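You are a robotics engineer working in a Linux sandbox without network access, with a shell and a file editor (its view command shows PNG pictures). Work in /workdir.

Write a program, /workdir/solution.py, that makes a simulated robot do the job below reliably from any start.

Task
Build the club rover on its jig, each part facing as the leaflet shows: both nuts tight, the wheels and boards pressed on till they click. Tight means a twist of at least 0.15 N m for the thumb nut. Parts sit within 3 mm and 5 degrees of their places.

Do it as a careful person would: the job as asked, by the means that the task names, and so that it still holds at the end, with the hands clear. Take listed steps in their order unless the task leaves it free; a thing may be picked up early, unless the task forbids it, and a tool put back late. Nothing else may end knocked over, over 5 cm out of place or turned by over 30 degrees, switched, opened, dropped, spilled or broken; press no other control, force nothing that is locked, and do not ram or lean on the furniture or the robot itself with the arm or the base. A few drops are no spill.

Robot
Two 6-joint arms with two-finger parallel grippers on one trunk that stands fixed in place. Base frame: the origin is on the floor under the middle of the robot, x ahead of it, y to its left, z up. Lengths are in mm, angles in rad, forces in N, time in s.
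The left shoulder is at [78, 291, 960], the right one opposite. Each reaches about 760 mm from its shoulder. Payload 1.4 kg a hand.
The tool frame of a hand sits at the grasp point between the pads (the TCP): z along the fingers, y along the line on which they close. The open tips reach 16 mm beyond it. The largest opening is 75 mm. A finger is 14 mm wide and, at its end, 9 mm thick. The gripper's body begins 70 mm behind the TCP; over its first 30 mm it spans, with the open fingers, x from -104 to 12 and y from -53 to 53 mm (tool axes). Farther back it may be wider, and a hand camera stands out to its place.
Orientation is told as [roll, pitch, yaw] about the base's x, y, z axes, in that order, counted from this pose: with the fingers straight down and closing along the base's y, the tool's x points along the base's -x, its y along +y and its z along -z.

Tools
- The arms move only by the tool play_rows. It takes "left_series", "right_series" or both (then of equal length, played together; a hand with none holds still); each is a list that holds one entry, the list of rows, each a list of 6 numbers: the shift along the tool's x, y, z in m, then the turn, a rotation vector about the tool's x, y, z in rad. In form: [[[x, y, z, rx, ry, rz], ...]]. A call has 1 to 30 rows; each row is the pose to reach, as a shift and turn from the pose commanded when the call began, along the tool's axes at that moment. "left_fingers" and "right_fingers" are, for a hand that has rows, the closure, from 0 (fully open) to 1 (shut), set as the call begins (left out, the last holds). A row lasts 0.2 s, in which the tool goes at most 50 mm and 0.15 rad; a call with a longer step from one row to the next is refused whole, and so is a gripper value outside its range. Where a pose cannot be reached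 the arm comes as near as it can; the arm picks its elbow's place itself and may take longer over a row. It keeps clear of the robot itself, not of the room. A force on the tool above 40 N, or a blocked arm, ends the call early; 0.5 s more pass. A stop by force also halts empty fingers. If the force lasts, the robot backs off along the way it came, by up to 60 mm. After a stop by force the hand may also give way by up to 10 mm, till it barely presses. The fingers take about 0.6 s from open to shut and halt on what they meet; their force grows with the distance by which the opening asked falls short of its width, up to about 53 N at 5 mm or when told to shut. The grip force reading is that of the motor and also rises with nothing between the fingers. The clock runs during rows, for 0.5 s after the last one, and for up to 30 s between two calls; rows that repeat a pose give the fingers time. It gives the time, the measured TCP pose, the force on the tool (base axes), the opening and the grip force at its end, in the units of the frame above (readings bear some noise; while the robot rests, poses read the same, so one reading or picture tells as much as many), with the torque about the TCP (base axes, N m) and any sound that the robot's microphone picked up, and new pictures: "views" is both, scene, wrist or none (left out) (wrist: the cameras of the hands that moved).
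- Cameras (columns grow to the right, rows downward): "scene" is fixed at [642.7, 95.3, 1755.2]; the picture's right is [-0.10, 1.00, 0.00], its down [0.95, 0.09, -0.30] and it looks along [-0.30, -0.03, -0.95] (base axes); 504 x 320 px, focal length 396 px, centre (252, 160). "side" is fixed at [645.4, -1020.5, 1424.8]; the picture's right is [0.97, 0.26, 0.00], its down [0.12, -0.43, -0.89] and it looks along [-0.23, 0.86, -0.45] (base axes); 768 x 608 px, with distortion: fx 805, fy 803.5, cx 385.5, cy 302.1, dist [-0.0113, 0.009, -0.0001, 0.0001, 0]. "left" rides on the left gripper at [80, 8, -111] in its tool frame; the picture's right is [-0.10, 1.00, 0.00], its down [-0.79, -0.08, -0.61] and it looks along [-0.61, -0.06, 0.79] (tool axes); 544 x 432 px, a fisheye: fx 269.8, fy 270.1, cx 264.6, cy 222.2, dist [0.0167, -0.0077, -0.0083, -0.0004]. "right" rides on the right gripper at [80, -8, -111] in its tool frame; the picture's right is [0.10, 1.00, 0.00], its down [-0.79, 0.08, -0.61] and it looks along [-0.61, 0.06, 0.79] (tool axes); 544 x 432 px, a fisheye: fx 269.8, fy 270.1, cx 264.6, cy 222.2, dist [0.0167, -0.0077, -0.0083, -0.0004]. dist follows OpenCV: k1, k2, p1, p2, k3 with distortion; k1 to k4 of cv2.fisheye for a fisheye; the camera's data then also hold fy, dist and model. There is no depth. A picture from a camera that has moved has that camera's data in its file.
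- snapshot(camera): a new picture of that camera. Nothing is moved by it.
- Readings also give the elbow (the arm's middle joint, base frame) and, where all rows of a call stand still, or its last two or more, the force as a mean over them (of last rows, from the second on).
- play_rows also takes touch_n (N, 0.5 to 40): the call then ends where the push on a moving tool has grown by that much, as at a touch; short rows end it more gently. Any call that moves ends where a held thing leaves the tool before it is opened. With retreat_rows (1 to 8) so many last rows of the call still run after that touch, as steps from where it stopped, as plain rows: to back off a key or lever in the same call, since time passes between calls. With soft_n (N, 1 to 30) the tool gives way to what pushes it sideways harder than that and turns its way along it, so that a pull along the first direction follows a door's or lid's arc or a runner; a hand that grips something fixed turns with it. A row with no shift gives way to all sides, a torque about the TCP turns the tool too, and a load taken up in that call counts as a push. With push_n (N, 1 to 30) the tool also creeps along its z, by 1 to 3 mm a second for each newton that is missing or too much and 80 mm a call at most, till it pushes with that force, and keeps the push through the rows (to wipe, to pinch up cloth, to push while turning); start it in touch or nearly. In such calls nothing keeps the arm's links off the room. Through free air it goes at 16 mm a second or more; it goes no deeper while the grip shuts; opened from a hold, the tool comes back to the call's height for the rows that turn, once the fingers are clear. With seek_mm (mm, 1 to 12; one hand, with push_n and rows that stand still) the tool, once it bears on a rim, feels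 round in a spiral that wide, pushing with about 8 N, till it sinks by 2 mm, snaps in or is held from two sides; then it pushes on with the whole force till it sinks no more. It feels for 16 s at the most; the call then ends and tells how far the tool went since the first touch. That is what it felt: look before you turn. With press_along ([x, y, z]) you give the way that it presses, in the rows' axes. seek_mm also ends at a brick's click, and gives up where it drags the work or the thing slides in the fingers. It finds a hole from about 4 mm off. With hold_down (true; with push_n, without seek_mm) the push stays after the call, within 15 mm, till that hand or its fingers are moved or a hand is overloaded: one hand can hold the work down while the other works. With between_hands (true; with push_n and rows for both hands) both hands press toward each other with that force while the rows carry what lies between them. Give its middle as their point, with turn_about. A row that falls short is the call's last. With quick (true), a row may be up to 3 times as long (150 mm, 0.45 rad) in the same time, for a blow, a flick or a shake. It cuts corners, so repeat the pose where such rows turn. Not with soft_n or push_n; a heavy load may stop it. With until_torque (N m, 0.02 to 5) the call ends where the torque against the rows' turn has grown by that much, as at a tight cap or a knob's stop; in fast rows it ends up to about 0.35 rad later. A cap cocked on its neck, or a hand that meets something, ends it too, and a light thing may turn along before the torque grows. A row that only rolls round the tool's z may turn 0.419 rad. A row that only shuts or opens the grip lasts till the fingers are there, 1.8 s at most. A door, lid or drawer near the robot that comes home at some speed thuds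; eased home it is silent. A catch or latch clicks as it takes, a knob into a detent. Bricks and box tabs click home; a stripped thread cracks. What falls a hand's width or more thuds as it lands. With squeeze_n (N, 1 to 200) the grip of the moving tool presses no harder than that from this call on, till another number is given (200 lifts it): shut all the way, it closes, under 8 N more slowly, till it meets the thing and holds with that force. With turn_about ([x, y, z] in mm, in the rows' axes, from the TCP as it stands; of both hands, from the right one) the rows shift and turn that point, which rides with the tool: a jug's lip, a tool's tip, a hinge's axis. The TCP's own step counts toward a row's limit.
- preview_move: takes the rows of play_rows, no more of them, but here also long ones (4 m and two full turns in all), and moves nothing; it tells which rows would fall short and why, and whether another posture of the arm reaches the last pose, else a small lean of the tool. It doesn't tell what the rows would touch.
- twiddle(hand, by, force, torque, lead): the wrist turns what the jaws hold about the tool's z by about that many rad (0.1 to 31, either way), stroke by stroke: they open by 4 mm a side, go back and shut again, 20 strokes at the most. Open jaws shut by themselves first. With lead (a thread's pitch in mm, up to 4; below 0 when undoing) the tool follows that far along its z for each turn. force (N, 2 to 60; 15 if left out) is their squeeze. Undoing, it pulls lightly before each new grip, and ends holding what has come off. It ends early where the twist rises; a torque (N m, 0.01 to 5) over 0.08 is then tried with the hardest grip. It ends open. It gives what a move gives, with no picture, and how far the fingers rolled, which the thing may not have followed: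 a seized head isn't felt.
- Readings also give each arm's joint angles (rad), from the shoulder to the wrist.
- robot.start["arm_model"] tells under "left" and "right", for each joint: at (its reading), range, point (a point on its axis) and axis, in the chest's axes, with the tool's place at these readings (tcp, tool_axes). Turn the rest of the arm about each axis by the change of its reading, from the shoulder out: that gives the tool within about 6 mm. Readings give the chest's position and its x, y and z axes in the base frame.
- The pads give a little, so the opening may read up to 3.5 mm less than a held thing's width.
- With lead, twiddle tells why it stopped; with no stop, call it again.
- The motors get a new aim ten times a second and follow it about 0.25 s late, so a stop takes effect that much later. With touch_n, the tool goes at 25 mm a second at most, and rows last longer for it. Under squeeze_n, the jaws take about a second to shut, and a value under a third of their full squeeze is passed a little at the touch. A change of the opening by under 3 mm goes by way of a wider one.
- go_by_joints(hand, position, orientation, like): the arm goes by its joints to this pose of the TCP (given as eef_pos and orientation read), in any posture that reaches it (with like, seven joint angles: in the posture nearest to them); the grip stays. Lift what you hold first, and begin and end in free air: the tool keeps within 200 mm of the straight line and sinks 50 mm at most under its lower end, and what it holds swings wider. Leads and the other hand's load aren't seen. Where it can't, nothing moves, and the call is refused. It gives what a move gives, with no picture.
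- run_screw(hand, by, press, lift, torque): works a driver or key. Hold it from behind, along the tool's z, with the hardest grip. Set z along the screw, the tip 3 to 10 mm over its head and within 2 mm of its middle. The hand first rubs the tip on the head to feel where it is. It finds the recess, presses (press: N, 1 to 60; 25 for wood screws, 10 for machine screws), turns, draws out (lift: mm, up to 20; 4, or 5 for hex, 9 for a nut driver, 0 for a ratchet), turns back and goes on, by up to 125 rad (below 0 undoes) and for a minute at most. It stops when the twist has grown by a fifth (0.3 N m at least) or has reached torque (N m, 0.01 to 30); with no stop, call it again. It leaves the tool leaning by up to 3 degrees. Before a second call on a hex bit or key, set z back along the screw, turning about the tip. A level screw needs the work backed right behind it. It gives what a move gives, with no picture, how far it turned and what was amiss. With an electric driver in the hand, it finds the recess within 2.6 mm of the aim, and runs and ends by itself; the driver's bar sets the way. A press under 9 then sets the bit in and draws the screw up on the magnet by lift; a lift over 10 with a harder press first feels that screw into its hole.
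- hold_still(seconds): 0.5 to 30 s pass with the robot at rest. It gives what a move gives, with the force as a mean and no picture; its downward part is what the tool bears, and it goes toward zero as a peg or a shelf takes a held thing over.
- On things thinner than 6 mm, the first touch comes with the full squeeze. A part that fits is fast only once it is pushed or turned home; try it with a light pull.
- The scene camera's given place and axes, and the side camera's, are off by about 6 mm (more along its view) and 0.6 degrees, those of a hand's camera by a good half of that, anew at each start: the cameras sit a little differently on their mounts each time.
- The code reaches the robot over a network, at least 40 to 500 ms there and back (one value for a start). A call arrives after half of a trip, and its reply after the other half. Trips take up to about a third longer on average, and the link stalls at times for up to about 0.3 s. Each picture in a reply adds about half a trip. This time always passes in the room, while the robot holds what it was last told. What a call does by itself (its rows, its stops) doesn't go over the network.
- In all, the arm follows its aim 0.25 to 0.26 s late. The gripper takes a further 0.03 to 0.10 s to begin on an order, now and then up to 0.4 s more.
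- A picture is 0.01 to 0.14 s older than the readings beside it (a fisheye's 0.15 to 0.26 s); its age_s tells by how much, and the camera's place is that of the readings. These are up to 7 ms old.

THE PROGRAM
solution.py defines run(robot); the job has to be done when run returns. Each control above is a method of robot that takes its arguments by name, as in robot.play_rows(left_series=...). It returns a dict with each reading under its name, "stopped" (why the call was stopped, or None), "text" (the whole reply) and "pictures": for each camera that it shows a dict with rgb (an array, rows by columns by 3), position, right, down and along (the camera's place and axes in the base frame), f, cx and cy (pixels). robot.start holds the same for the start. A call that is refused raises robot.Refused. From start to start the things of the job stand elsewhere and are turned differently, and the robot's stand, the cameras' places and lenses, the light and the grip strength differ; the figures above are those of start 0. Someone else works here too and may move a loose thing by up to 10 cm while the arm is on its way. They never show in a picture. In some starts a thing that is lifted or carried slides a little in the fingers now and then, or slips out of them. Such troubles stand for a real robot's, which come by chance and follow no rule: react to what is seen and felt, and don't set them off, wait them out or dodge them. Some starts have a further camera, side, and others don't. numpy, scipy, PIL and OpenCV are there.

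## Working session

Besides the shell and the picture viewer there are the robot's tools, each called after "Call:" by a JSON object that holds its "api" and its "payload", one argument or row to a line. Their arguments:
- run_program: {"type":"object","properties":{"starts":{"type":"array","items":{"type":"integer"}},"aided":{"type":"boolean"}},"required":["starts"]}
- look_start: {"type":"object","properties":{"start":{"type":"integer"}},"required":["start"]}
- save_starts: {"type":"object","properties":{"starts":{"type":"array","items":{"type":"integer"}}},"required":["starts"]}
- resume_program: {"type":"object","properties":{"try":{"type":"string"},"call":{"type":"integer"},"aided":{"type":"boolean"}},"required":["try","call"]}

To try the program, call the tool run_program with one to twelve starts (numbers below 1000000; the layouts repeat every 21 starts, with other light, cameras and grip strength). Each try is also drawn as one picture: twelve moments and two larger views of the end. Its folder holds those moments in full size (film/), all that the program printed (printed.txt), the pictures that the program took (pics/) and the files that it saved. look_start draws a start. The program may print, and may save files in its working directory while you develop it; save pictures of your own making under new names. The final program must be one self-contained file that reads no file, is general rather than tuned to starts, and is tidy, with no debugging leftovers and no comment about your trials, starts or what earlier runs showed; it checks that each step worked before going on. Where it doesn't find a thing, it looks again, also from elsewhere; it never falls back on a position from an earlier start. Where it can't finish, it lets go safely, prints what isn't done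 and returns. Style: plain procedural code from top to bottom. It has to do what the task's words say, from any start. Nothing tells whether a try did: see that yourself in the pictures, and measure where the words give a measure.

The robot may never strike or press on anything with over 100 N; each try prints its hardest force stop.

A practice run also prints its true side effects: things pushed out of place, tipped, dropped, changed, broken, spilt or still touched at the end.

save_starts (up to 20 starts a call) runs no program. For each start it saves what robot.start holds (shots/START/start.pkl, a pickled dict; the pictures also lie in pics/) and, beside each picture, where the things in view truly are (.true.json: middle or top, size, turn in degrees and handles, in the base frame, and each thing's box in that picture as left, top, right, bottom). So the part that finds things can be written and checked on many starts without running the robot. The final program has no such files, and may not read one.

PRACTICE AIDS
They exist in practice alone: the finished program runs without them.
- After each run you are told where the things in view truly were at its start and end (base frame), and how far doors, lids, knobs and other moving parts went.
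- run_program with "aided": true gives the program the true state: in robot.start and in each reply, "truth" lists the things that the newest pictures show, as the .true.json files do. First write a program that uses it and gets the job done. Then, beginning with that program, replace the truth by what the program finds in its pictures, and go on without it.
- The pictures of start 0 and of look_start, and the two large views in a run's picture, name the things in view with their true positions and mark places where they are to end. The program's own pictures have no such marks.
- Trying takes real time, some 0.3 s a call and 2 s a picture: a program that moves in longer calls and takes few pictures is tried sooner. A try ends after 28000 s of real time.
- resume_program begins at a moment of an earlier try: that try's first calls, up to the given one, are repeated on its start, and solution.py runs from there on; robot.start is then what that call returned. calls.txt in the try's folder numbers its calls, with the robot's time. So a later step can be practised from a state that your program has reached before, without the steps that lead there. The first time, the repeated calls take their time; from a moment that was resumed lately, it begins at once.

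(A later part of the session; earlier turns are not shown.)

```bash
cd /workdir; ls; ls dev dev/src; wc -l dev/src/*.py; ls runs | tail -20; cat solution.py
```

```text
dev
pics
runs
shots
solution.py
start0
v
dev:
V.pkl
V2.pkl
W.pkl
__pycache__
ba.pkl
ba.py
ba2.pkl
ba2.py
build.py
c2.py
cam.py
ch.pkl
crop.py
dv.py
e1.py
ex.py
f_ch.py
f_g.py
f_g2.py
f_g3.py
f_k.py
f_m.py
f_p.py
f_w.py
f_w2.py
kin.py
lib.py
mfit.py
mont.py
o1.py
o2.py
src
sub.py
t_cal.py
t_cal2.py
t_dir.py
t_jig.py
t_m.py
t_reach.py
t_x.py
tab.py
tri.py
vis.py
vw.py
xp.py

dev/src:
a_geom.py
b_solid.py
c_models.py
c_parts.py
d_track.py
e_calib.py
g_clear.py
h_move.py
i_find.py
j_plan.py
k_handle.py
  204 dev/src/a_geom.py
  108 dev/src/b_solid.py
   72 dev/src/c_models.py
  179 dev/src/c_parts.py
   72 dev/src/d_track.py
  182 dev/src/e_calib.py
   72 dev/src/g_clear.py
  229 dev/src/h_move.py
   69 dev/src/i_find.py
  144 dev/src/j_plan.py
  231 dev/src/k_handle.py
 1562 total
012_start11
012_start19
013_start19
014_start19
015_start19
016_start19
017_start11
017_start19
018_start11
018_start19
019_start11
019_start8
020_start19
021_start11
021_start19
022_start11
022_start19
023_start11
023_start19
024_start11
import sys; sys.path.insert(0,'/workdir/dev')
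from ex import *
def run(robot):
  try:
    job=restore(robot,'023_start11','1'); p=job.parts[1]; job.parts[0].pose=None
    move=plan_move(job,p); pick(job,p,move); arm=move.arm; o=job.arms[OTHER[arm.hand]]; seat=move.goal
    travel_to(job,arm,on_way(job,arm,seat,11)); vs=[look(job,arm),watch(job,arm,p)]; refit_chassis(job,vs); check_grip(job,arm,vs); ckpt(job,'h')
    def see(t):
        print(t,rel(p.pose,job.chassis@seat),wrench(job,arm)[:3].round(1)); vs=[look(job,arm),hands_seen_from(job,look(job,o))]; f=refit_held(job,arm,vs); print('   seen',rel(f.pose,job.chassis@seat))
    toward=np.array([-1,1,0]); up=np.array([0,0,1.]); at=on_way(job,arm,seat,3.5); low=(at@arm.grip)[:3,3]+(toward-(0,0,1))*p.foot
    tool=lambda off:shift(low+off)@from_step([0,0,0,-.04,-.1,0])@shift(-low)@at
    start=-toward*(2.5,4,0); hover(job,arm,tool(start+4*up),(1.2,1.8,2),3,arm.grip); print(rel(tool(start)@arm.grip,job.chassis@seat)); see('hover')
    press(job,arm,[tool(x) for x in np.linspace(start+4*up,start-3*up,6)[1:]],np.outer((0,0,0,.4,.8),-up)); see('down')
    for k in (1,2,3):
        press(job,arm,[tool(start+(toward*1.5-start)*k/3-3*up)]*3,[.3*k*toward-.8*up]*3); see('slide')
  finally: save()
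```

```bash
cd /workdir/dev/src; cat a_geom.py b_solid.py c_models.py
```

```text
"""Builds the club rover on its jig.

Lengths are in mm. Poses are 4 x 4 matrices in the jig frame unless said otherwise: its origin lies on the
floor under the middle of the chassis, x runs along the wheels' axle, y toward the leaflet and z up.
"""
from contextlib import suppress
from functools import lru_cache
from types import SimpleNamespace as Record

import cv2
import numpy as np
from scipy.optimize import least_squares
from scipy.spatial import ConvexHull
from scipy.spatial.transform import Rotation

HANDS = ("left", "right")
OTHER = {"left": "right", "right": "left"}
EYE = np.eye(4)


class Trouble(Exception):
    """A step did not work out as planned."""


# ---------------------------------------------------------------- poses

def shift(*xyz):
    pose = np.eye(4)
    pose[:3, 3] = np.ravel(xyz)
    return pose


def turn(axis, angle):
    """Pose (or stack of poses) turned about a coordinate axis."""
    angle = np.asarray(angle, float)
    pose = np.zeros(angle.shape + (4, 4))
    i, j = (axis + 1) % 3, (axis + 2) % 3
    pose[..., axis, axis] = pose[..., 3, 3] = 1
    pose[..., i, i] = pose[..., j, j] = np.cos(angle)
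    pose[..., j, i] = np.sin(angle)
    pose[..., i, j] = -np.sin(angle)
    return pose


def pose_of(axes, place):
    pose = shift(place)
    pose[:3, :3] = axes
    return pose


def inverse(pose):
    back = np.zeros_like(pose)
    back[..., :3, :3] = np.swapaxes(pose[..., :3, :3], -1, -2)
    back[..., :3, 3] = -(back[..., :3, :3] @ pose[..., :3, 3:])[..., 0]
    back[..., 3, 3] = 1
    return back


def from_step(step):
    """Pose from a shift and a rotation vector."""
    return pose_of(Rotation.from_rotvec(step[3:]).as_matrix(), step[:3])


def to_step(pose):
    return np.concatenate([pose[..., :3, 3], Rotation.from_matrix(pose[..., :3, :3]).as_rotvec()], -1)


def carry(pose, points):
    """Points moved by a pose, or by each of a stack of poses."""
    if pose.ndim == 2:
        return points @ pose[:3, :3].T + pose[:3, 3]
    return points @ np.swapaxes(pose[..., :3, :3], -1, -2) + pose[..., None, :3, 3]


def norm(vectors):
    return np.linalg.norm(vectors, axis=-1)


def unit(vector):
    return vector / (norm(vector)[..., None] + 1e-12)


def apart(a, b):
    """Distance and angle (degrees) between two poses."""
    step = to_step(inverse(a) @ b)
    return norm(step[..., :3]), np.degrees(norm(step[..., 3:]))


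# ---------------------------------------------------------------- the arms' geometry (robot's base frame)

ARM_FOOT = {"left": np.array([60.0, 300, 960]), "right": np.array([60.0, -300, 960])}
SHOULDER, UPPER_ARM, FOREARM, WRIST, HAND = 20.0, 264.0, (245.0, 0, 60.0), 74.0, (44.0, 0, 166.3)
JOINT_LOW = np.array([-2.5, -1.535, 0.035, -1.535, -1.535, -2.059])
JOINT_HIGH = np.array([2.5, 2.059, 3.054, 1.535, 1.535, 2.059])
FINGERS_DOWN = np.diag([-1.0, 1, -1])


def link_poses(hand, q):
    """Upper arm, forearm, both wrist links and tool at these joint angles."""
    upper = shift(ARM_FOOT[hand]) @ turn(2, q[..., 0]) @ shift(SHOULDER, 0, 0) @ turn(1, q[..., 1])
    fore = upper @ shift(0, 0, UPPER_ARM) @ turn(1, q[..., 2] - np.pi / 2)
    wrist = fore @ shift(FOREARM) @ turn(1, q[..., 3] + np.pi / 2)
    flange = wrist @ shift(0, 0, WRIST) @ turn(0, q[..., 4])
    return upper, fore, wrist, flange, flange @ turn(2, q[..., 5]) @ shift(HAND)


def tool_pose(hand, q):
    return link_poses(hand, q)[-1]


def joint_angles(hand, tool):
    """Joint angles for tool poses, and the room left to the nearest limit (negative: out of reach)."""
    x, z = tool[..., :3, 0], tool[..., :3, 2]
    centre = tool[..., :3, 3] - HAND[0] * x - HAND[2] * z - ARM_FOOT[hand]
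    swing = np.arctan2(centre[..., 1], centre[..., 0])
    cos, sin = np.cos(swing), np.sin(swing)
    pitch = np.arctan2(-z[..., 2], z[..., 0] * cos + z[..., 1] * sin)
    lean = np.arcsin(np.clip(z[..., 0] * sin - z[..., 1] * cos, -1, 1))
    out = np.hypot(centre[..., 0], centre[..., 1]) - SHOULDER - WRIST * np.cos(pitch)
    up = centre[..., 2] + WRIST * np.sin(pitch)
    span, fore = np.hypot(out, up), np.hypot(FOREARM[0], FOREARM[2])
    bend = np.arccos(np.clip((span ** 2 - UPPER_ARM ** 2 - fore ** 2) / (2 * UPPER_ARM * fore), -1, 1))
    shoulder = np.arctan2(out, up) - np.arctan2(fore * np.sin(bend), UPPER_ARM + fore * np.cos(bend))
    elbow = bend + np.arctan2(FOREARM[2], FOREARM[0])
    level = np.stack([-np.sin(pitch) * cos, -np.sin(pitch) * sin, -np.cos(pitch)], -1)
    roll = np.arctan2((np.cross(level, x) * z).sum(-1), (level * x).sum(-1))
    q = np.stack([swing, shoulder, elbow, pitch - shoulder - elbow + np.pi / 2, lean, roll], -1)
    room = np.minimum(q - JOINT_LOW, JOINT_HIGH - q).min(-1)
    return q, np.minimum(room, (UPPER_ARM + fore - span) / 100)


def read_pose(reply, hand):
    axes = Rotation.from_euler("xyz", reply[hand + "_orientation"]).as_matrix() @ FINGERS_DOWN
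    return pose_of(axes, reply[hand + "_eef_pos"])


def pointing(place, heading, tilt=0.0):
    """Tool pose with the fingers tilted from straight down toward a heading (both in degrees)."""
    return shift(place) @ turn(2, np.radians(heading)) @ turn(1, -np.radians(tilt)) @ pose_of(FINGERS_DOWN, (0, 0, 0))


# ---------------------------------------------------------------- cameras

def camera_pose(picture):
    u, _, v = np.linalg.svd(np.array([picture["right"], picture["down"], picture["along"]]).T)
    return pose_of(u @ v, picture["position"])


def project(view, points):
    """Pixels of points given in the camera's axes."""
    x, y, z = points[..., 0], points[..., 1], points[..., 2]
    if view.fisheye:
        radius = np.hypot(x, y) + 1e-9
        angle = np.arctan2(radius, z)
        scale = angle * np.polyval(view.bend, np.minimum(angle * angle, 1.9)) / radius
    else:
        z = np.maximum(z, 1)
        scale = np.polyval(view.bend, np.minimum((x * x + y * y) / (z * z), 1)) / z
    return np.stack([x * scale, y * scale], -1) * view.focal + view.centre


def rays(view, pixels):
    """Unit rays through pixels, in the camera's axes."""
    flat = (pixels - view.centre) / view.focal
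    radius = norm(flat)[..., None] + 1e-9
    angle = radius
    for _ in range(4):
        angle = radius / np.polyval(view.bend, np.minimum(angle * angle, 1.9))
    if not view.fisheye:
        angle = np.arctan(angle)
    return np.concatenate([flat / radius * np.sin(angle), np.cos(angle)], -1)


def in_picture(view, pixels):
    inside = ((pixels > 3) & (pixels < np.array(view.rgb.shape[1::-1]) - 4)).all(-1)
    return inside & (norm(pixels - view.centre) < view.focal[0]) if view.fisheye else inside


def sample(image, pixels):
    """Values of an image at a 2-D array of pixels."""
    return cv2.remap(image, pixels.astype(np.float32), None, cv2.INTER_LINEAR, borderMode=cv2.BORDER_REPLICATE)


def pixel_grid(view, pitch):
    rows, columns = view.rgb.shape[:2]
    grid = np.mgrid[pitch // 2:columns:pitch, pitch // 2:rows:pitch].reshape(2, -1).T
    return grid[in_picture(view, grid)]


def new_view(picture, pose):
    """A picture with its lens and the pose of its camera."""
    fisheye = picture.get("model") == "fisheye"
    k = list(picture["dist"]) if picture.get("dist") is not None else [0] * 5
    view = Record(rgb=picture["rgb"], pose=pose, fisheye=fisheye, near=[], hand=None,
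                  bend=k[3::-1] + [1] if fisheye else [k[4], k[1], k[0], 1],
                  focal=np.array([picture["f"], picture.get("fy") or picture["f"]]),
                  centre=np.array([picture["cx"], picture["cy"]]) - 0.5)
    set_gain(view, np.ones(3))
    return view


def set_gain(view, gain):
    view.gain = np.float32(gain)
    view.image = cv2.GaussianBlur(view.rgb * view.gain, (0, 0), 0.6)


# ---------------------------------------------------------------- painted convex solids

# Typical colour, and how widely the brightness varies.
PAINTS = {
    "mat": (82, 118, 101, 1), "wood": (158, 137, 92, 1), "table": (199, 204, 198, 1), "paper": (209, 211, 207, 1),
    "blue": (28, 59, 127, 1), "navy": (71, 98, 127, 1), "white": (195, 203, 205, 1.2), "socket": (48, 53, 60, 1),
    "slot": (34, 36, 37, 1), "stud": (90, 78, 47, 1.5), "steel": (120, 128, 124, 2.2), "grey": (58, 60, 66, 1.2),
    "black": (30, 31, 33, 1.1), "brass": (105, 83, 29, 2), "bore": (55, 42, 15, 1.3), "yellow": (225, 188, 28, 1.2),
    "red": (190, 35, 33, 1.1), "hole": (55, 35, 32, 1.5), "orange": (175, 74, 26, 1.3), "hub": (100, 106, 100, 1.4),
    "cell": (43, 143, 77, 1.1), "copper": (180, 85, 45, 1.3), "green": (29, 90, 46, 1.1), "maroon": (142, 31, 28, 1.1),
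    "trimmer": (45, 90, 185, 1), "teal": (25, 86, 92, 1.2), "mesh": (70, 76, 79, 1.2), "gold": (150, 135, 75, 1.6),
}
PAINT_INDEX = {name: index for index, name in enumerate(PAINTS)}


def tone(rgb):
    """Two hue values and the log of the brightness, scaled so that 1 is a typical spread."""
    red, green, blue = np.moveaxis(np.asarray(rgb, np.float32), -1, 0)
    total = red + green + blue + 60
    return np.stack([11 * (red - green) / total, 6.5 * (red + green - 2 * blue) / total, 2.2 * np.log(total)], -1)


COLOURS = np.array([paint[:3] for paint in PAINTS.values()], float)
TONES = tone(COLOURS)
TONE_SPREADS = np.array([(1, 1, paint[3]) for paint in PAINTS.values()], np.float32)


def likeness(tones, paint):
    """From 1 to 0: how well tones fit a paint. Paint -1 is unknown."""
    unlike = (((tones - TONES[paint]) / TONE_SPREADS[paint]) ** 2).sum(-1)
    return np.where(paint < 0, 0.5, 1 / (1 + unlike / 2.5))


def loft(paint, *rings):
    """Convex solid through rings of corners."""
    rings = np.array(rings, float)
    corners = rings.reshape(-1, 3)
    planes = ConvexHull(corners).equations
    planes = planes[np.unique(planes.round(4) + 0.0, axis=0, return_index=True)[1]]
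    edges = np.concatenate([np.stack([rings, np.roll(rings, 1, 1)], 2), np.stack([rings[:-1], rings[1:]], 2)])
    middle = (corners.min(0) + corners.max(0)) / 2
    return Record(paint=PAINT_INDEX[paint], planes=planes, edges=edges.reshape(-1, 2, 3), corners=corners,
                  middle=middle, radius=norm(corners - middle).max())


def box(paint, *spans):
    """Each span is a pair of bounds, or a width about zero."""
    x, y, z = [(-span / 2, span / 2) if np.isscalar(span) else span for span in spans]
    return loft(paint, *[[(x[0], y[0], h), (x[1], y[0], h), (x[1], y[1], h), (x[0], y[1], h)] for h in z])


def about(middle, width):
    return middle - width / 2, middle + width / 2


def rod(paint, axis, middle, *stations, sides=16):
    """Round solid along an axis; each station is a place on the axis and the diameter there."""
    angles = np.arange(sides) * 2 * np.pi / sides
    circle = np.c_[np.cos(angles), np.sin(angles)] * (1 + (np.pi / sides) ** 2 / 3) / 2
    return loft(paint, *[np.insert(circle * across + middle, axis, at, 1) for at, across in stations])


def moved(solid, pose):
    normals = solid.planes[:, :3] @ pose[:3, :3].T
    return Record(paint=solid.paint, planes=np.c_[normals, solid.planes[:, 3] - normals @ pose[:3, 3]], edges=carry(pose, solid.edges),
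                  corners=carry(pose, solid.corners), middle=carry(pose, solid.middle), radius=solid.radius)


def model(solids, pitch=2.0, counts=None):
    """Solids with points along their edges."""
    edges = np.concatenate([solid.edges for solid in solids])
    owner = np.repeat(np.arange(len(solids)), [len(solid.edges) for solid in solids])
    along = edges[:, 1] - edges[:, 0]
    if counts is None:
        counts = np.maximum(1, np.round(norm(along) / np.maximum(pitch, 0.35 * np.sqrt(norm(along))))).astype(int)
    edge = np.repeat(np.arange(len(edges)), counts)
    share = np.concatenate([(np.arange(count) + 0.5) / count for count in counts])
    return Record(solids=solids, counts=counts, points=edges[edge, 0] + along[edge] * share[:, None],
                  along=unit(along[edge]), owner=owner[edge], corners=np.concatenate([s.corners for s in solids]),
                  middles=np.array([s.middle for s in solids]), radii=np.array([s.radius for s in solids]))


def cast(scene, eye, directions):
    """What rays from the pose `eye` meet in a list of (model, pose): depth, paint, index in the list, solid."""
    depth = np.full(len(directions), 1e4)
    paint, thing, piece = np.full((3, len(directions)), -1)
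    for index, (shape, pose) in enumerate(scene):
        local = inverse(pose) @ eye
        origin, ways = local[:3, 3], directions @ local[:3, :3].T
        toward = shape.middles - origin
        tangent = (toward ** 2).sum(1) - shape.radii ** 2
        passes = (toward @ ways.T > np.sqrt(np.maximum(tangent, 0))[:, None]) | (tangent < 0)[:, None]
        for number in np.flatnonzero(passes.any(1)):
            solid, chosen = shape.solids[number], np.flatnonzero(passes[number])
            slope = solid.planes[:, :3] @ ways[chosen].T + 1e-12
            reach = -(solid.planes[:, :3] @ origin + solid.planes[:, 3])[:, None] / slope
            enters, leaves = np.where(slope < 0, reach, -1e9).max(0), np.where(slope > 0, reach, 1e9).min(0)
            hit = (enters < leaves) & (enters > 0) & (enters < depth[chosen])
            chosen = chosen[hit]
            depth[chosen], paint[chosen], thing[chosen], piece[chosen] = enters[hit], solid.paint, index, number
    return depth, paint, thing, piece


def distance_to(shape, points):
    """Lower bound of each point's distance from a model; negative inside."""
    return np.min([(points @ s.planes[:, :3].T + s.planes[:, 3]).max(-1) for s in shape.solids], 0)


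# ---------------------------------------------------------------- the bench, the chassis and the gripper

TABLE, MAT, DECK = 740.0, 750.0, 773.6
SIDES = (-1, 1)
STUD = (27.3, 56.15)
STUD_TOP, SOCKET_TOP = DECK + 40.3, DECK + 8.4
BATTERY_BAY, MOTOR_BAY = (0.0, 47.75), (46.55, 46.2)
CONTROLLER_SOCKET, SONAR_SOCKET, LINE_SOCKET = (18.16, -20.8), (0.0, -59.1), (0.0, -80.3)


def frame(paint, x, y, z, wall):
    return [box(paint, (x[0], x[0] + wall), y, z), box(paint, (x[1] - wall, x[1]), y, z),
            box(paint, (x[0] + wall, x[1] - wall), (y[0], y[0] + wall), z),
            box(paint, (x[0] + wall, x[1] - wall), (y[1] - wall, y[1]), z)]


def socket(x, y, width, length):
    return [box("socket", about(x, width), about(y, length), (DECK, SOCKET_TOP)),
            box("slot", about(x, width - 4.9), about(y, length - 4.9), (SOCKET_TOP, SOCKET_TOP + 0.02))]


def chassis_solids():
    walls = (DECK, DECK + 5.5)
    solids = [box("blue", 120, 172, (DECK - 1.8, DECK))]
    solids += frame("white", (-19, 19), about(BATTERY_BAY[1], 64.3), walls, 2.37)
    solids += socket(*SONAR_SOCKET, 15.9, 7.3) + socket(*LINE_SOCKET, 26.05, 7.3)
    for side in SIDES:
        stud = (side * STUD[0], STUD[1])
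        solids += frame("white", about(side * MOTOR_BAY[0], 24.9), about(MOTOR_BAY[1], 71.35), walls, 2.37)
        solids += socket(side * CONTROLLER_SOCKET[0], CONTROLLER_SOCKET[1], 7.3, 44.05)
        solids += [rod("stud", 2, stud, (DECK, 7.6), (DECK + 22.4, 7.6), sides=12),
                   rod("steel", 2, stud, (DECK + 22.4, 4.7), (STUD_TOP, 4.7), sides=12)]
    return solids


def bench_solids():
    """The table, both work boards and the wooden blocks that are fixed to the green one."""
    block = 765.5
    solids = [box("table", (-500, 620), (-204.3, 560), (TABLE - 30, TABLE)),
              box("wood", 720, (-164.9, 144.9), (TABLE, MAT - 0.02)), box("mat", 712.5, (-161.1, 141.1), (MAT - 1, MAT)),
              box("wood", (366.2, 606), (65.9, 486), (TABLE, MAT - 0.02)), box("navy", (370, 602), (69.7, 482), (MAT - 1, MAT)),
              box("paper", (-346.2, -245.5), (-159.3, -144.8), (MAT, MAT + 0.2)),
              box("wood", about(260.4, 89), (-79.6, 99.8), (MAT, block))]
    for x, y, width, length in ((242.2, 61.2, 2.6, 41.3), (278.6, 61.2, 2.6, 41.3), (260.4, -9.5, 10.8, 2.6), (260.4, -71.7, 20.8, 2.6)):
        solids.append(box("slot", about(x, width), about(y, length), (block, block + 0.02)))
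    for side in SIDES:
        solids += [box("wood", about(side * 64.85, 7.5), (-49.8, -15.4), (MAT, 772.7)),
                   box("wood", about(side * 47.8, 14.4), (87, 92.3), (MAT, 772.3)),
                   box("wood", about(side * 48.7, 12.3), (-93.5, -88.2), (MAT, 772.7)),
                   box("wood", about(side * 48, 14.8), 172, (MAT, 771.6)),
                   box("wood", about(side * 160.8, 29.4), about(65.5, 58.2), (MAT, 760.2)),
                   box("wood", about(-260.8 + side * 35.1, 7.4), about(-80, 39.4), (MAT, 757.8))]
    return solids


def finger_solids(gap):
    """Both fingers in the tool's frame. Each section: z, x from and to, thickness at both of these."""
    sections = ((15.5, -4.6, 5.8, 2.7, 2.7), (6.3, -13.6, 6.1, 3.4, 4.3), (-12, -26.8, 6.3, 4, 7.3), (-38.4, -60, 6.3, 4, 18.3))
    solids = []
    for side in SIDES:
        rings = [[(x, side * (gap / 2 + y), z) for x, y in ((back, 0), (front, 0), (front, thick), (back, thin))]
                 for z, back, front, thin, thick in sections]
        solids += [loft("grey", near, far) for near, far in zip(rings, rings[1:])]
    return solids


BENCH = model(bench_solids(), 3)
CHASSIS = model(chassis_solids(), 2)
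SETTING = model(BENCH.solids + CHASSIS.solids, 3)
PALM = model([box("grey", (-104, 12), 130, (-111, -44)), box("grey", (-70, 6), 125, (-44, -38.4))])
```

```bash
cd /workdir/dev/src; cat c_parts.py d_track.py
```

```text
# ---------------------------------------------------------------- the parts, each in the axes that it has when built in

def battery_solids():
    solids = [box("black", 31.8, 57.6, (-10, -2))] + frame("black", (-15.9, 15.9), (-28.8, 28.8), (-2, 5.3), 1.5)
    for side in SIDES:
        solids += [rod("cell", 1, (side * 7.4, 1.5), (-side * 24.9, 14.4), (side * 12.8, 14.4)),
                   rod("copper", 1, (side * 7.4, 1.5), (side * 12.8, 14.4), (side * 24.9, 14.4))]
    return solids


def bevelled(paint, width, height, bevel, y):
    x, z = width / 2, height / 2
    ring = [(x, z - bevel), (x - bevel, z), (bevel - x, z), (-x, z - bevel)]
    ring += [(-a, -b) for a, b in ring]
    return loft(paint, *[[(a, at, b) for a, b in ring] for at in y])


def motor_solids():
    return [bevelled("yellow", 18.8, 21.8, 1, (-3.7, 32)), box("yellow", 8.6, (-15, -3.7), 21.6),
            bevelled("steel", 15, 18.8, 3.4, (-27, -3.7)), bevelled("black", 16.3, 18.7, 1, (-31.2, -27)),
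            rod("white", 0, (SHAFT_Y, 0), (9.4, 7.5), (15, 7.5), sides=12),
            rod("white", 0, (SHAFT_Y, 0), (15, 4.7), (22.8, 4.7), sides=12)]


def clamp_solids():
    return [box("red", 108, 22, 8)] + [rod("hole", 2, (side * 27.1, 0), (-4.02, 6.3), (4.02, 6.3), sides=12) for side in SIDES]


def nut_solids():
    return [rod("brass", 2, (0, 0), (-2, 22.7), (6.4, 22.7), (7, 21.5), sides=24), rod("brass", 2, (0, 0), (-7, 13), (-2, 13)),
            rod("bore", 2, (0, 0), (-7.02, 5.5), (7.02, 5.5), sides=10)]


def wheel_solids():
    return [rod("black", 0, (0, 0), (-8, 52), (-6, 56), (6, 56), (8, 52), sides=32),
            rod("orange", 0, (0, 0), (0, 41.7), (8.02, 41.7), sides=24), rod("hub", 0, (0, 0), (-8.02, 41.4), (0, 41.4), sides=24)]


def controller_solids():
    solids = [box("green", 43.9, 52, (-1.6, 0)), box("steel", 12.7, (10, 25.5), (0, 9)),
              box("black", 12.9, about(-6.1, 12.9), (0, 1.5)), box("red", about(12, 4.6), about(-18.2, 4.6), (0, 2.8))]
    for side in SIDES:
        x = side * CONTROLLER_SOCKET[0]
        solids += [box("black", about(x, 6.8), 42.5, (-8.6, -1.6)), box("gold", about(x, 0.8), 39, (-14.7, -8.6))]
    return solids


def line_sensor_solids():
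    return [box("maroon", 75.8, 28.7, (-1.6, 0)), box("black", 75.6, (-14, -2.9), (-24.6, -1.6)),
            box("black", 24.2, about(10.7, 6.5), (-8.6, -1.6)), box("gold", 19, about(10.7, 0.8), (-14.7, -8.6))
            ] + [box("trimmer", about(14 * place, 4.7), about(-7.6, 4.7), (0, 2.9)) for place in range(-2, 3)]


def sonar_solids():
    solids = [box("teal", 45, 1.6, 20.6), box("black", 14, 6.5, (-15.4, -8.5)), box("gold", 9.2, 0.8, (-21.5, -15.4))]
    for side in SIDES:
        solids += [rod("steel", 1, (side * 13, 0), (-12.6, 15.6), (-0.8, 15.6)),
                   rod("mesh", 1, (side * 13, 0), (-12.62, 12.3), (-12, 12.3))]
    return solids


# The room that the gripper takes. A finger's steps: z from and to, back edge, thickness. The body's blocks: x, half width, z.
FINGER_STEPS = ((5.5, 16, -7, 9), (-13, 5.5, -31, 10), (-30, -13, -52, 17), (-44, -30, -62, 22))
BODY_BLOCKS = (((-104, 12), 55, (-100, -44)), ((-95, 5), 50, (-200, -100)), ((66, 95), 22, (-136, -106)), ((12, 66), 12, (-130, -112)))


def pad_points(gap, outside=True):
    """Points on the bulk of both fingers, or on their inner faces alone, in the tool's frame."""
    points = []
    for start, end, back, thick in FINGER_STEPS:
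        for z in np.arange(end, start, -6.2 if end > 0 else -9):
            for x in np.linspace(back, 7, int((7 - back) / (4.6 - min(z, 0) / 8)) + 1):
                points += [(x, side * (gap / 2 + y * thick), z) for side in SIDES for y in ((0, 0.5, 1) if outside else (0,))]
    return np.array(points)


def body_points(gap):
    """Points on the gripper's body, its camera and the wrist, in the tool's frame."""
    points = []
    for x, y, z in BODY_BLOCKS:
        y = max(y, gap / 2 + 27) if y > 50 else y
        counts = [int((b - a) / 22) + 2 for a, b in (x, (-y, y), z)]
        grid = np.stack(np.meshgrid(*[np.linspace(0, 1, count) for count in counts]), -1).reshape(-1, 3)
        grid = grid[((grid == 0) | (grid == 1)).any(1)]
        points.append(grid * (x[1] - x[0], 2 * y, z[1] - z[0]) + (x[0], -y, z[0]))
    return np.concatenate(points)


@lru_cache(None)
def gripper_room(width):
    """The room that a gripper takes as it opens a little from this width."""
    solids = [box("grey", x, 2 * y + 10 * (y > 50), z) for x, y, z in BODY_BLOCKS]
    solids += [box("grey", (back, 7), sorted((side * width / 2, side * (width / 2 + thick + 4))), (start, end))
               for start, end, back, thick in FINGER_STEPS for side in SIDES]
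    return model(solids, 50)


def grasps_of(shape, pinches):
    """Tool poses in a part's frame, their widths and costs. A pinch is an axis, a width and spots to hold."""
    poses, widths, costs = [], [], []
    for axis, width, spots in pinches:
        skin = np.r_[pad_points(width + 1.5, False), pad_points(width + 9, False)]
        for rank, spot in enumerate(spots):
            for way in SIDES:
                start = pose_of(np.roll(np.diag([1.0, way, way]), axis - 1, 0), spot)
                for depth in (4, 8, 12):
                    tools = start @ turn(1, np.radians(np.arange(0, 360, 5))) @ shift(0, 0, -depth)
                    tools = tools[distance_to(shape, carry(tools, skin)).min(1) > 0]
                    tools = tools[distance_to(shape, carry(tools, body_points(width)[::3])).min(1) > 6]
                    poses += list(tools)
                    widths += [width] * len(tools)
                    costs += [0.5 * rank / len(spots) + (depth / 12) ** 2 * 0.5] * len(tools)
    return Record(poses=np.array(poses), widths=np.array(widths), costs=np.array(costs))


def resting_poses(shape, turns):
    """The ways in which a part can lie on a level floor through the origin, each with the angle that tips it over."""
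    volumes = np.array([ConvexHull(solid.corners).volume for solid in shape.solids])
    weight_at = volumes @ shape.middles / volumes.sum()
    rests = []
    for plane in np.unique(ConvexHull(shape.corners).equations.round(5), axis=0):
        axes = Rotation.align_vectors([(0, 0, -1)], [plane[:3]])[0].as_matrix()
        height = -(plane[:3] @ weight_at + plane[3])
        pose = pose_of(axes, (0, 0, height)) @ shift(-weight_at)
        corners = carry(pose, shape.corners)
        margin = -ConvexHull(corners[corners[:, 2] < 0.1, :2], qhull_options="QJ").equations[:, 2].max()
        rests.append(Record(pose=pose, tipping=np.degrees(np.arctan2(margin, height))))
    kept = []
    for rest in sorted(rests, key=lambda rest: -rest.tipping):
        if rest.tipping > 1 and all(((other.pose @ turns)[:, 2, :3] @ rest.pose[2, :3]).max() < 0.985 for other in kept):
            kept.append(rest)
    return kept


def new_kind(name, solids, pinches, turns=(EYE,), round_about=None):
    """`turns` leave the part as it is; a round part may turn freely about one axis."""
    shape = model(solids, 1.5)
    if round_about is not None:
        turns = turn(round_about, np.radians(np.arange(0, 360, 15)))
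    return Record(name=name, shape=shape, turns=np.array(turns), round_about=round_about, pinches=pinches, grasps=None,
                  rests=resting_poses(shape, np.array(turns)),
                  middle=(shape.corners.min(0) + shape.corners.max(0)) / 2, radius=np.ptp(shape.corners, axis=0).max() / 2)


SHAFT_Y = 20.3
HALF_TURNS = [turn(axis, np.pi) for axis in range(3)]
BATTERY = new_kind("battery holder", battery_solids(), [(0, 32, [(0, y, z) for y in (0, -12, -20, -26) for z in (1, 3)]), (1, 57.5, [(0, 0, 1)])],
                   (EYE, HALF_TURNS[2]))
MOTOR = new_kind("motor", motor_solids(), [(0, 18.8, [(0, y, z) for y in (0, -13, -20, -25, -29) for z in (1.5, -2)]), (2, 22.2, [(0, 4, 0)])])
CLAMP = new_kind("clamp", clamp_solids(), [(1, 22, [(x, 0, 0) for x in (0, 12, -12, 44, -44)])], [EYE] + HALF_TURNS)
NUT = new_kind("thumb nut", nut_solids(), [(1, 22.7, [(0, 0, 3), (0, 0, 5)])], round_about=2)
WHEEL = new_kind("wheel", wheel_solids(), [(0, 16, [(0, 0, 22)]), (1, 56, [(0, 0, 0), (3, 0, 0)])], round_about=0)
CONTROLLER = new_kind("controller", controller_solids(), [(0, 43.9, [(0, 0, -1), (0, -8, -1)]), (1, 52, [(0, 0, -1)])])
LINE_SENSOR = new_kind("line sensor", line_sensor_solids(), [(1, 28.7, [(x, 0, -2) for x in (0, 14, -14, 28, -28)]),
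                                                              (2, 24.6, [(x, -8.5, -12.3) for x in (7, -7, 21, -21, 34, -34)])])
SONAR = new_kind("sonar", sonar_solids(), [(0, 45, [(0, -1, 2), (0, -1, 6)]), (1, 13.4, [(13, -5.9, 2), (-13, -5.9, 2)]),
                                           (2, 20.6, [(16, 0, 0), (-16, 0, 0)]), (2, 15.6, [(13, -8.5, 0), (-13, -8.5, 0)])])


def new_parts():
    """The parts in the leaflet's order, each with its place, the way that it goes in and how far."""
    def part(kind, home, stroke, drop, way=(0, 0, -1), side=0, plug=(0, 0, 0), foot=None):
        return Record(kind=kind, name={-1: "left ", 0: "", 1: "right "}[side] + kind.name, home=home, stroke=stroke, drop=drop,
                      way=np.array(way, float), side=side, plug=np.array(plug, float), foot=foot,
                      clicks=kind in (WHEEL, CONTROLLER, LINE_SENSOR, SONAR), pose=None, done=False, tries=0)
    axle, board = DECK + 11.2, SOCKET_TOP + 8.6
    parts = [part(BATTERY, shift(*BATTERY_BAY, DECK + 10), 5.5, 2, foot=(16, 29, 10))]
    parts += [part(MOTOR, shift(side * MOTOR_BAY[0], MOTOR_BAY[1], axle) @ turn(1, np.pi * (side < 0)), 5.5, 2, side=side,
                   foot=(9.4, 32.3, 11.2)) for side in SIDES]
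    parts += [part(CLAMP, shift(0, STUD[1], DECK + 26.4), 18, 7)]
    parts += [part(NUT, shift(side * STUD[0], STUD[1], DECK + 37.4), 10, 4, side=side) for side in SIDES]
    parts += [part(WHEEL, shift(side * 69.8, MOTOR_BAY[1] + SHAFT_Y, axle) @ turn(2, np.pi * (side < 0)), 8, 0, (-side, 0, 0), side)
              for side in SIDES]
    parts += [part(CONTROLLER, shift(0, CONTROLLER_SOCKET[1], board), 6, 2, plug=(0, 0, -14)),
              part(LINE_SENSOR, shift(0, LINE_SOCKET[1] - 10.7, board), 6, 2, plug=(0, 10.7, -14)),
              part(SONAR, shift(*SONAR_SOCKET, SOCKET_TOP + 15.4), 6, 0, plug=(0, 0, -21))]
    return parts


# ---------------------------------------------------------------- fitting a model's edges to pictures

def outline(view, shape, pose, others):
    """The visible edge points with different paints on their sides: indices, pixels, normals and those paints."""
    local = inverse(view.pose) @ pose
    points = carry(local, shape.points)
    pixels, depth = project(view, points), norm(points)
    along = project(view, points + 0.2 * shape.along @ local[:3, :3].T) - pixels
    index = np.flatnonzero(in_picture(view, pixels) & (points[:, 2] > 10) & (norm(along) * depth > 0.05 * view.focal[0]))
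    pixels, normals = pixels[index], unit(along[index, ::-1] * (-1, 1))
    met = cast([(shape, pose)] + others, view.pose, rays(view, np.r_[pixels - 0.4 * normals, pixels + 0.4 * normals]))
    reach, paint, thing, piece = [values.reshape(2, -1) for values in met]
    seen = ((thing == 0) & (piece == shape.owner[index])).any(0) & (paint[0] != paint[1])
    seen &= reach.min(0) > depth[index] * (1 - 3 / view.focal[0])
    return index[seen], pixels[seen], normals[seen], paint[:, seen]


def edge_candidates(view, shape, pose, others, reach):
    """For each outline point, the three best edges of the picture within `reach` pixels across it."""
    index, pixels, normals, paint = outline(view, shape, pose, others + view.near)
    if not len(index):
        return index, pixels, normals, np.zeros((0, 3)), np.zeros((0, 3))
    steps = np.arange(-reach - 2, reach + 2.01, 0.5)
    across, along = pixels[:, None] + steps[:, None] * normals[:, None], normals[:, None, ::-1] * (1, -1)
    colour = sum(sample(view.image, across + side * along) for side in (-1, 0, 1)) / 3
    slope, tones = norm(colour[:, 2:] - colour[:, :-2])[:, 2:-2], tone(colour)
    first, second = paint[:, :, None]
    change = tones[:, 6:] - tones[:, :-6]
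    agrees = np.where((first < 0) | (second < 0), 0.7, (unit(change) * unit(TONES[second] - TONES[first])).sum(-1))
    power = np.clip(agrees, 0, 1) * np.minimum(norm(change) / 1.5, 1)
    power *= np.sqrt(likeness(tones[:, :-6], first) * likeness(tones[:, 6:], second))
    before, here, after = slope[:, :-2], slope[:, 1:-1], slope[:, 2:]
    power = power[:, 1:-1] * ((here > before) & (here >= after) & (here > 2.5))
    offset = steps[4:-4] + 0.25 * (before - after) / np.minimum(before + after - 2 * here, -1e-6)
    best = np.argsort(-power, 1)[:, :3]
    return index, pixels, normals, np.take_along_axis(offset, best, 1), np.take_along_axis(power, best, 1)


def pull_of_edges(at, offsets, power, sigma):
    """How far each outline point should move, and how sure that is."""
    weight = power * np.exp(-0.5 * np.minimum(((offsets - at[:, None]) / sigma) ** 2, 50))
    total = weight.sum(1)
    return (weight * (offsets - at[:, None])).sum(1) / (total + 1e-9), total / (total + 0.15)


def fit_edges(shape, pose, views, others, spread, reaches, pivot=EYE, prior=None):
    """Refines a pose. `spread` is the doubt about the prior, as a step of the frame `pivot` of the model.

    Gives the pose, the share of the outline that was found, its number of points and the pose's information.
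    """
    prior = pose if prior is None else prior
    belief = np.linalg.inv(spread if np.ndim(spread) == 2 else np.diag(np.square(spread, dtype=float)))
    sizes = np.array([0.1, 0.1, 0.1, 0.001, 0.001, 0.001])
    nudges = np.array([EYE] + [pivot @ from_step(step) @ inverse(pivot) for step in np.diag(sizes)])
    for reach in reaches:
        found = [edge_candidates(view, shape, pose, others, reach) for view in views]
        for sigma in np.geomspace(max(0.6 * reach, 0.8), max(0.12 * reach, 0.6), 6):
            information, pull = belief.copy(), -belief @ to_step(inverse(prior @ pivot) @ pose @ pivot)
            sure = count = 0
            for view, (index, pixels, normals, offsets, power) in zip(views, found):
                moved = project(view, carry(inverse(view.pose) @ pose @ nudges, shape.points[index]))
                at = ((moved - pixels) * normals).sum(-1)
                slopes = (at[1:] - at[0]) / sizes[:, None]
                wanted, weight = pull_of_edges(at[0], offsets, power, sigma)
                sure, count = sure + weight.sum(), count + len(weight)
                weighted = slopes * weight / (1.5 * sigma) ** 2
                information += weighted @ slopes.T
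                pull += weighted @ wanted
            pose = pose @ pivot @ from_step(np.linalg.solve(information, pull)) @ inverse(pivot)
    return Record(pose=pose, score=sure / max(count, 1), count=count, information=information)
```

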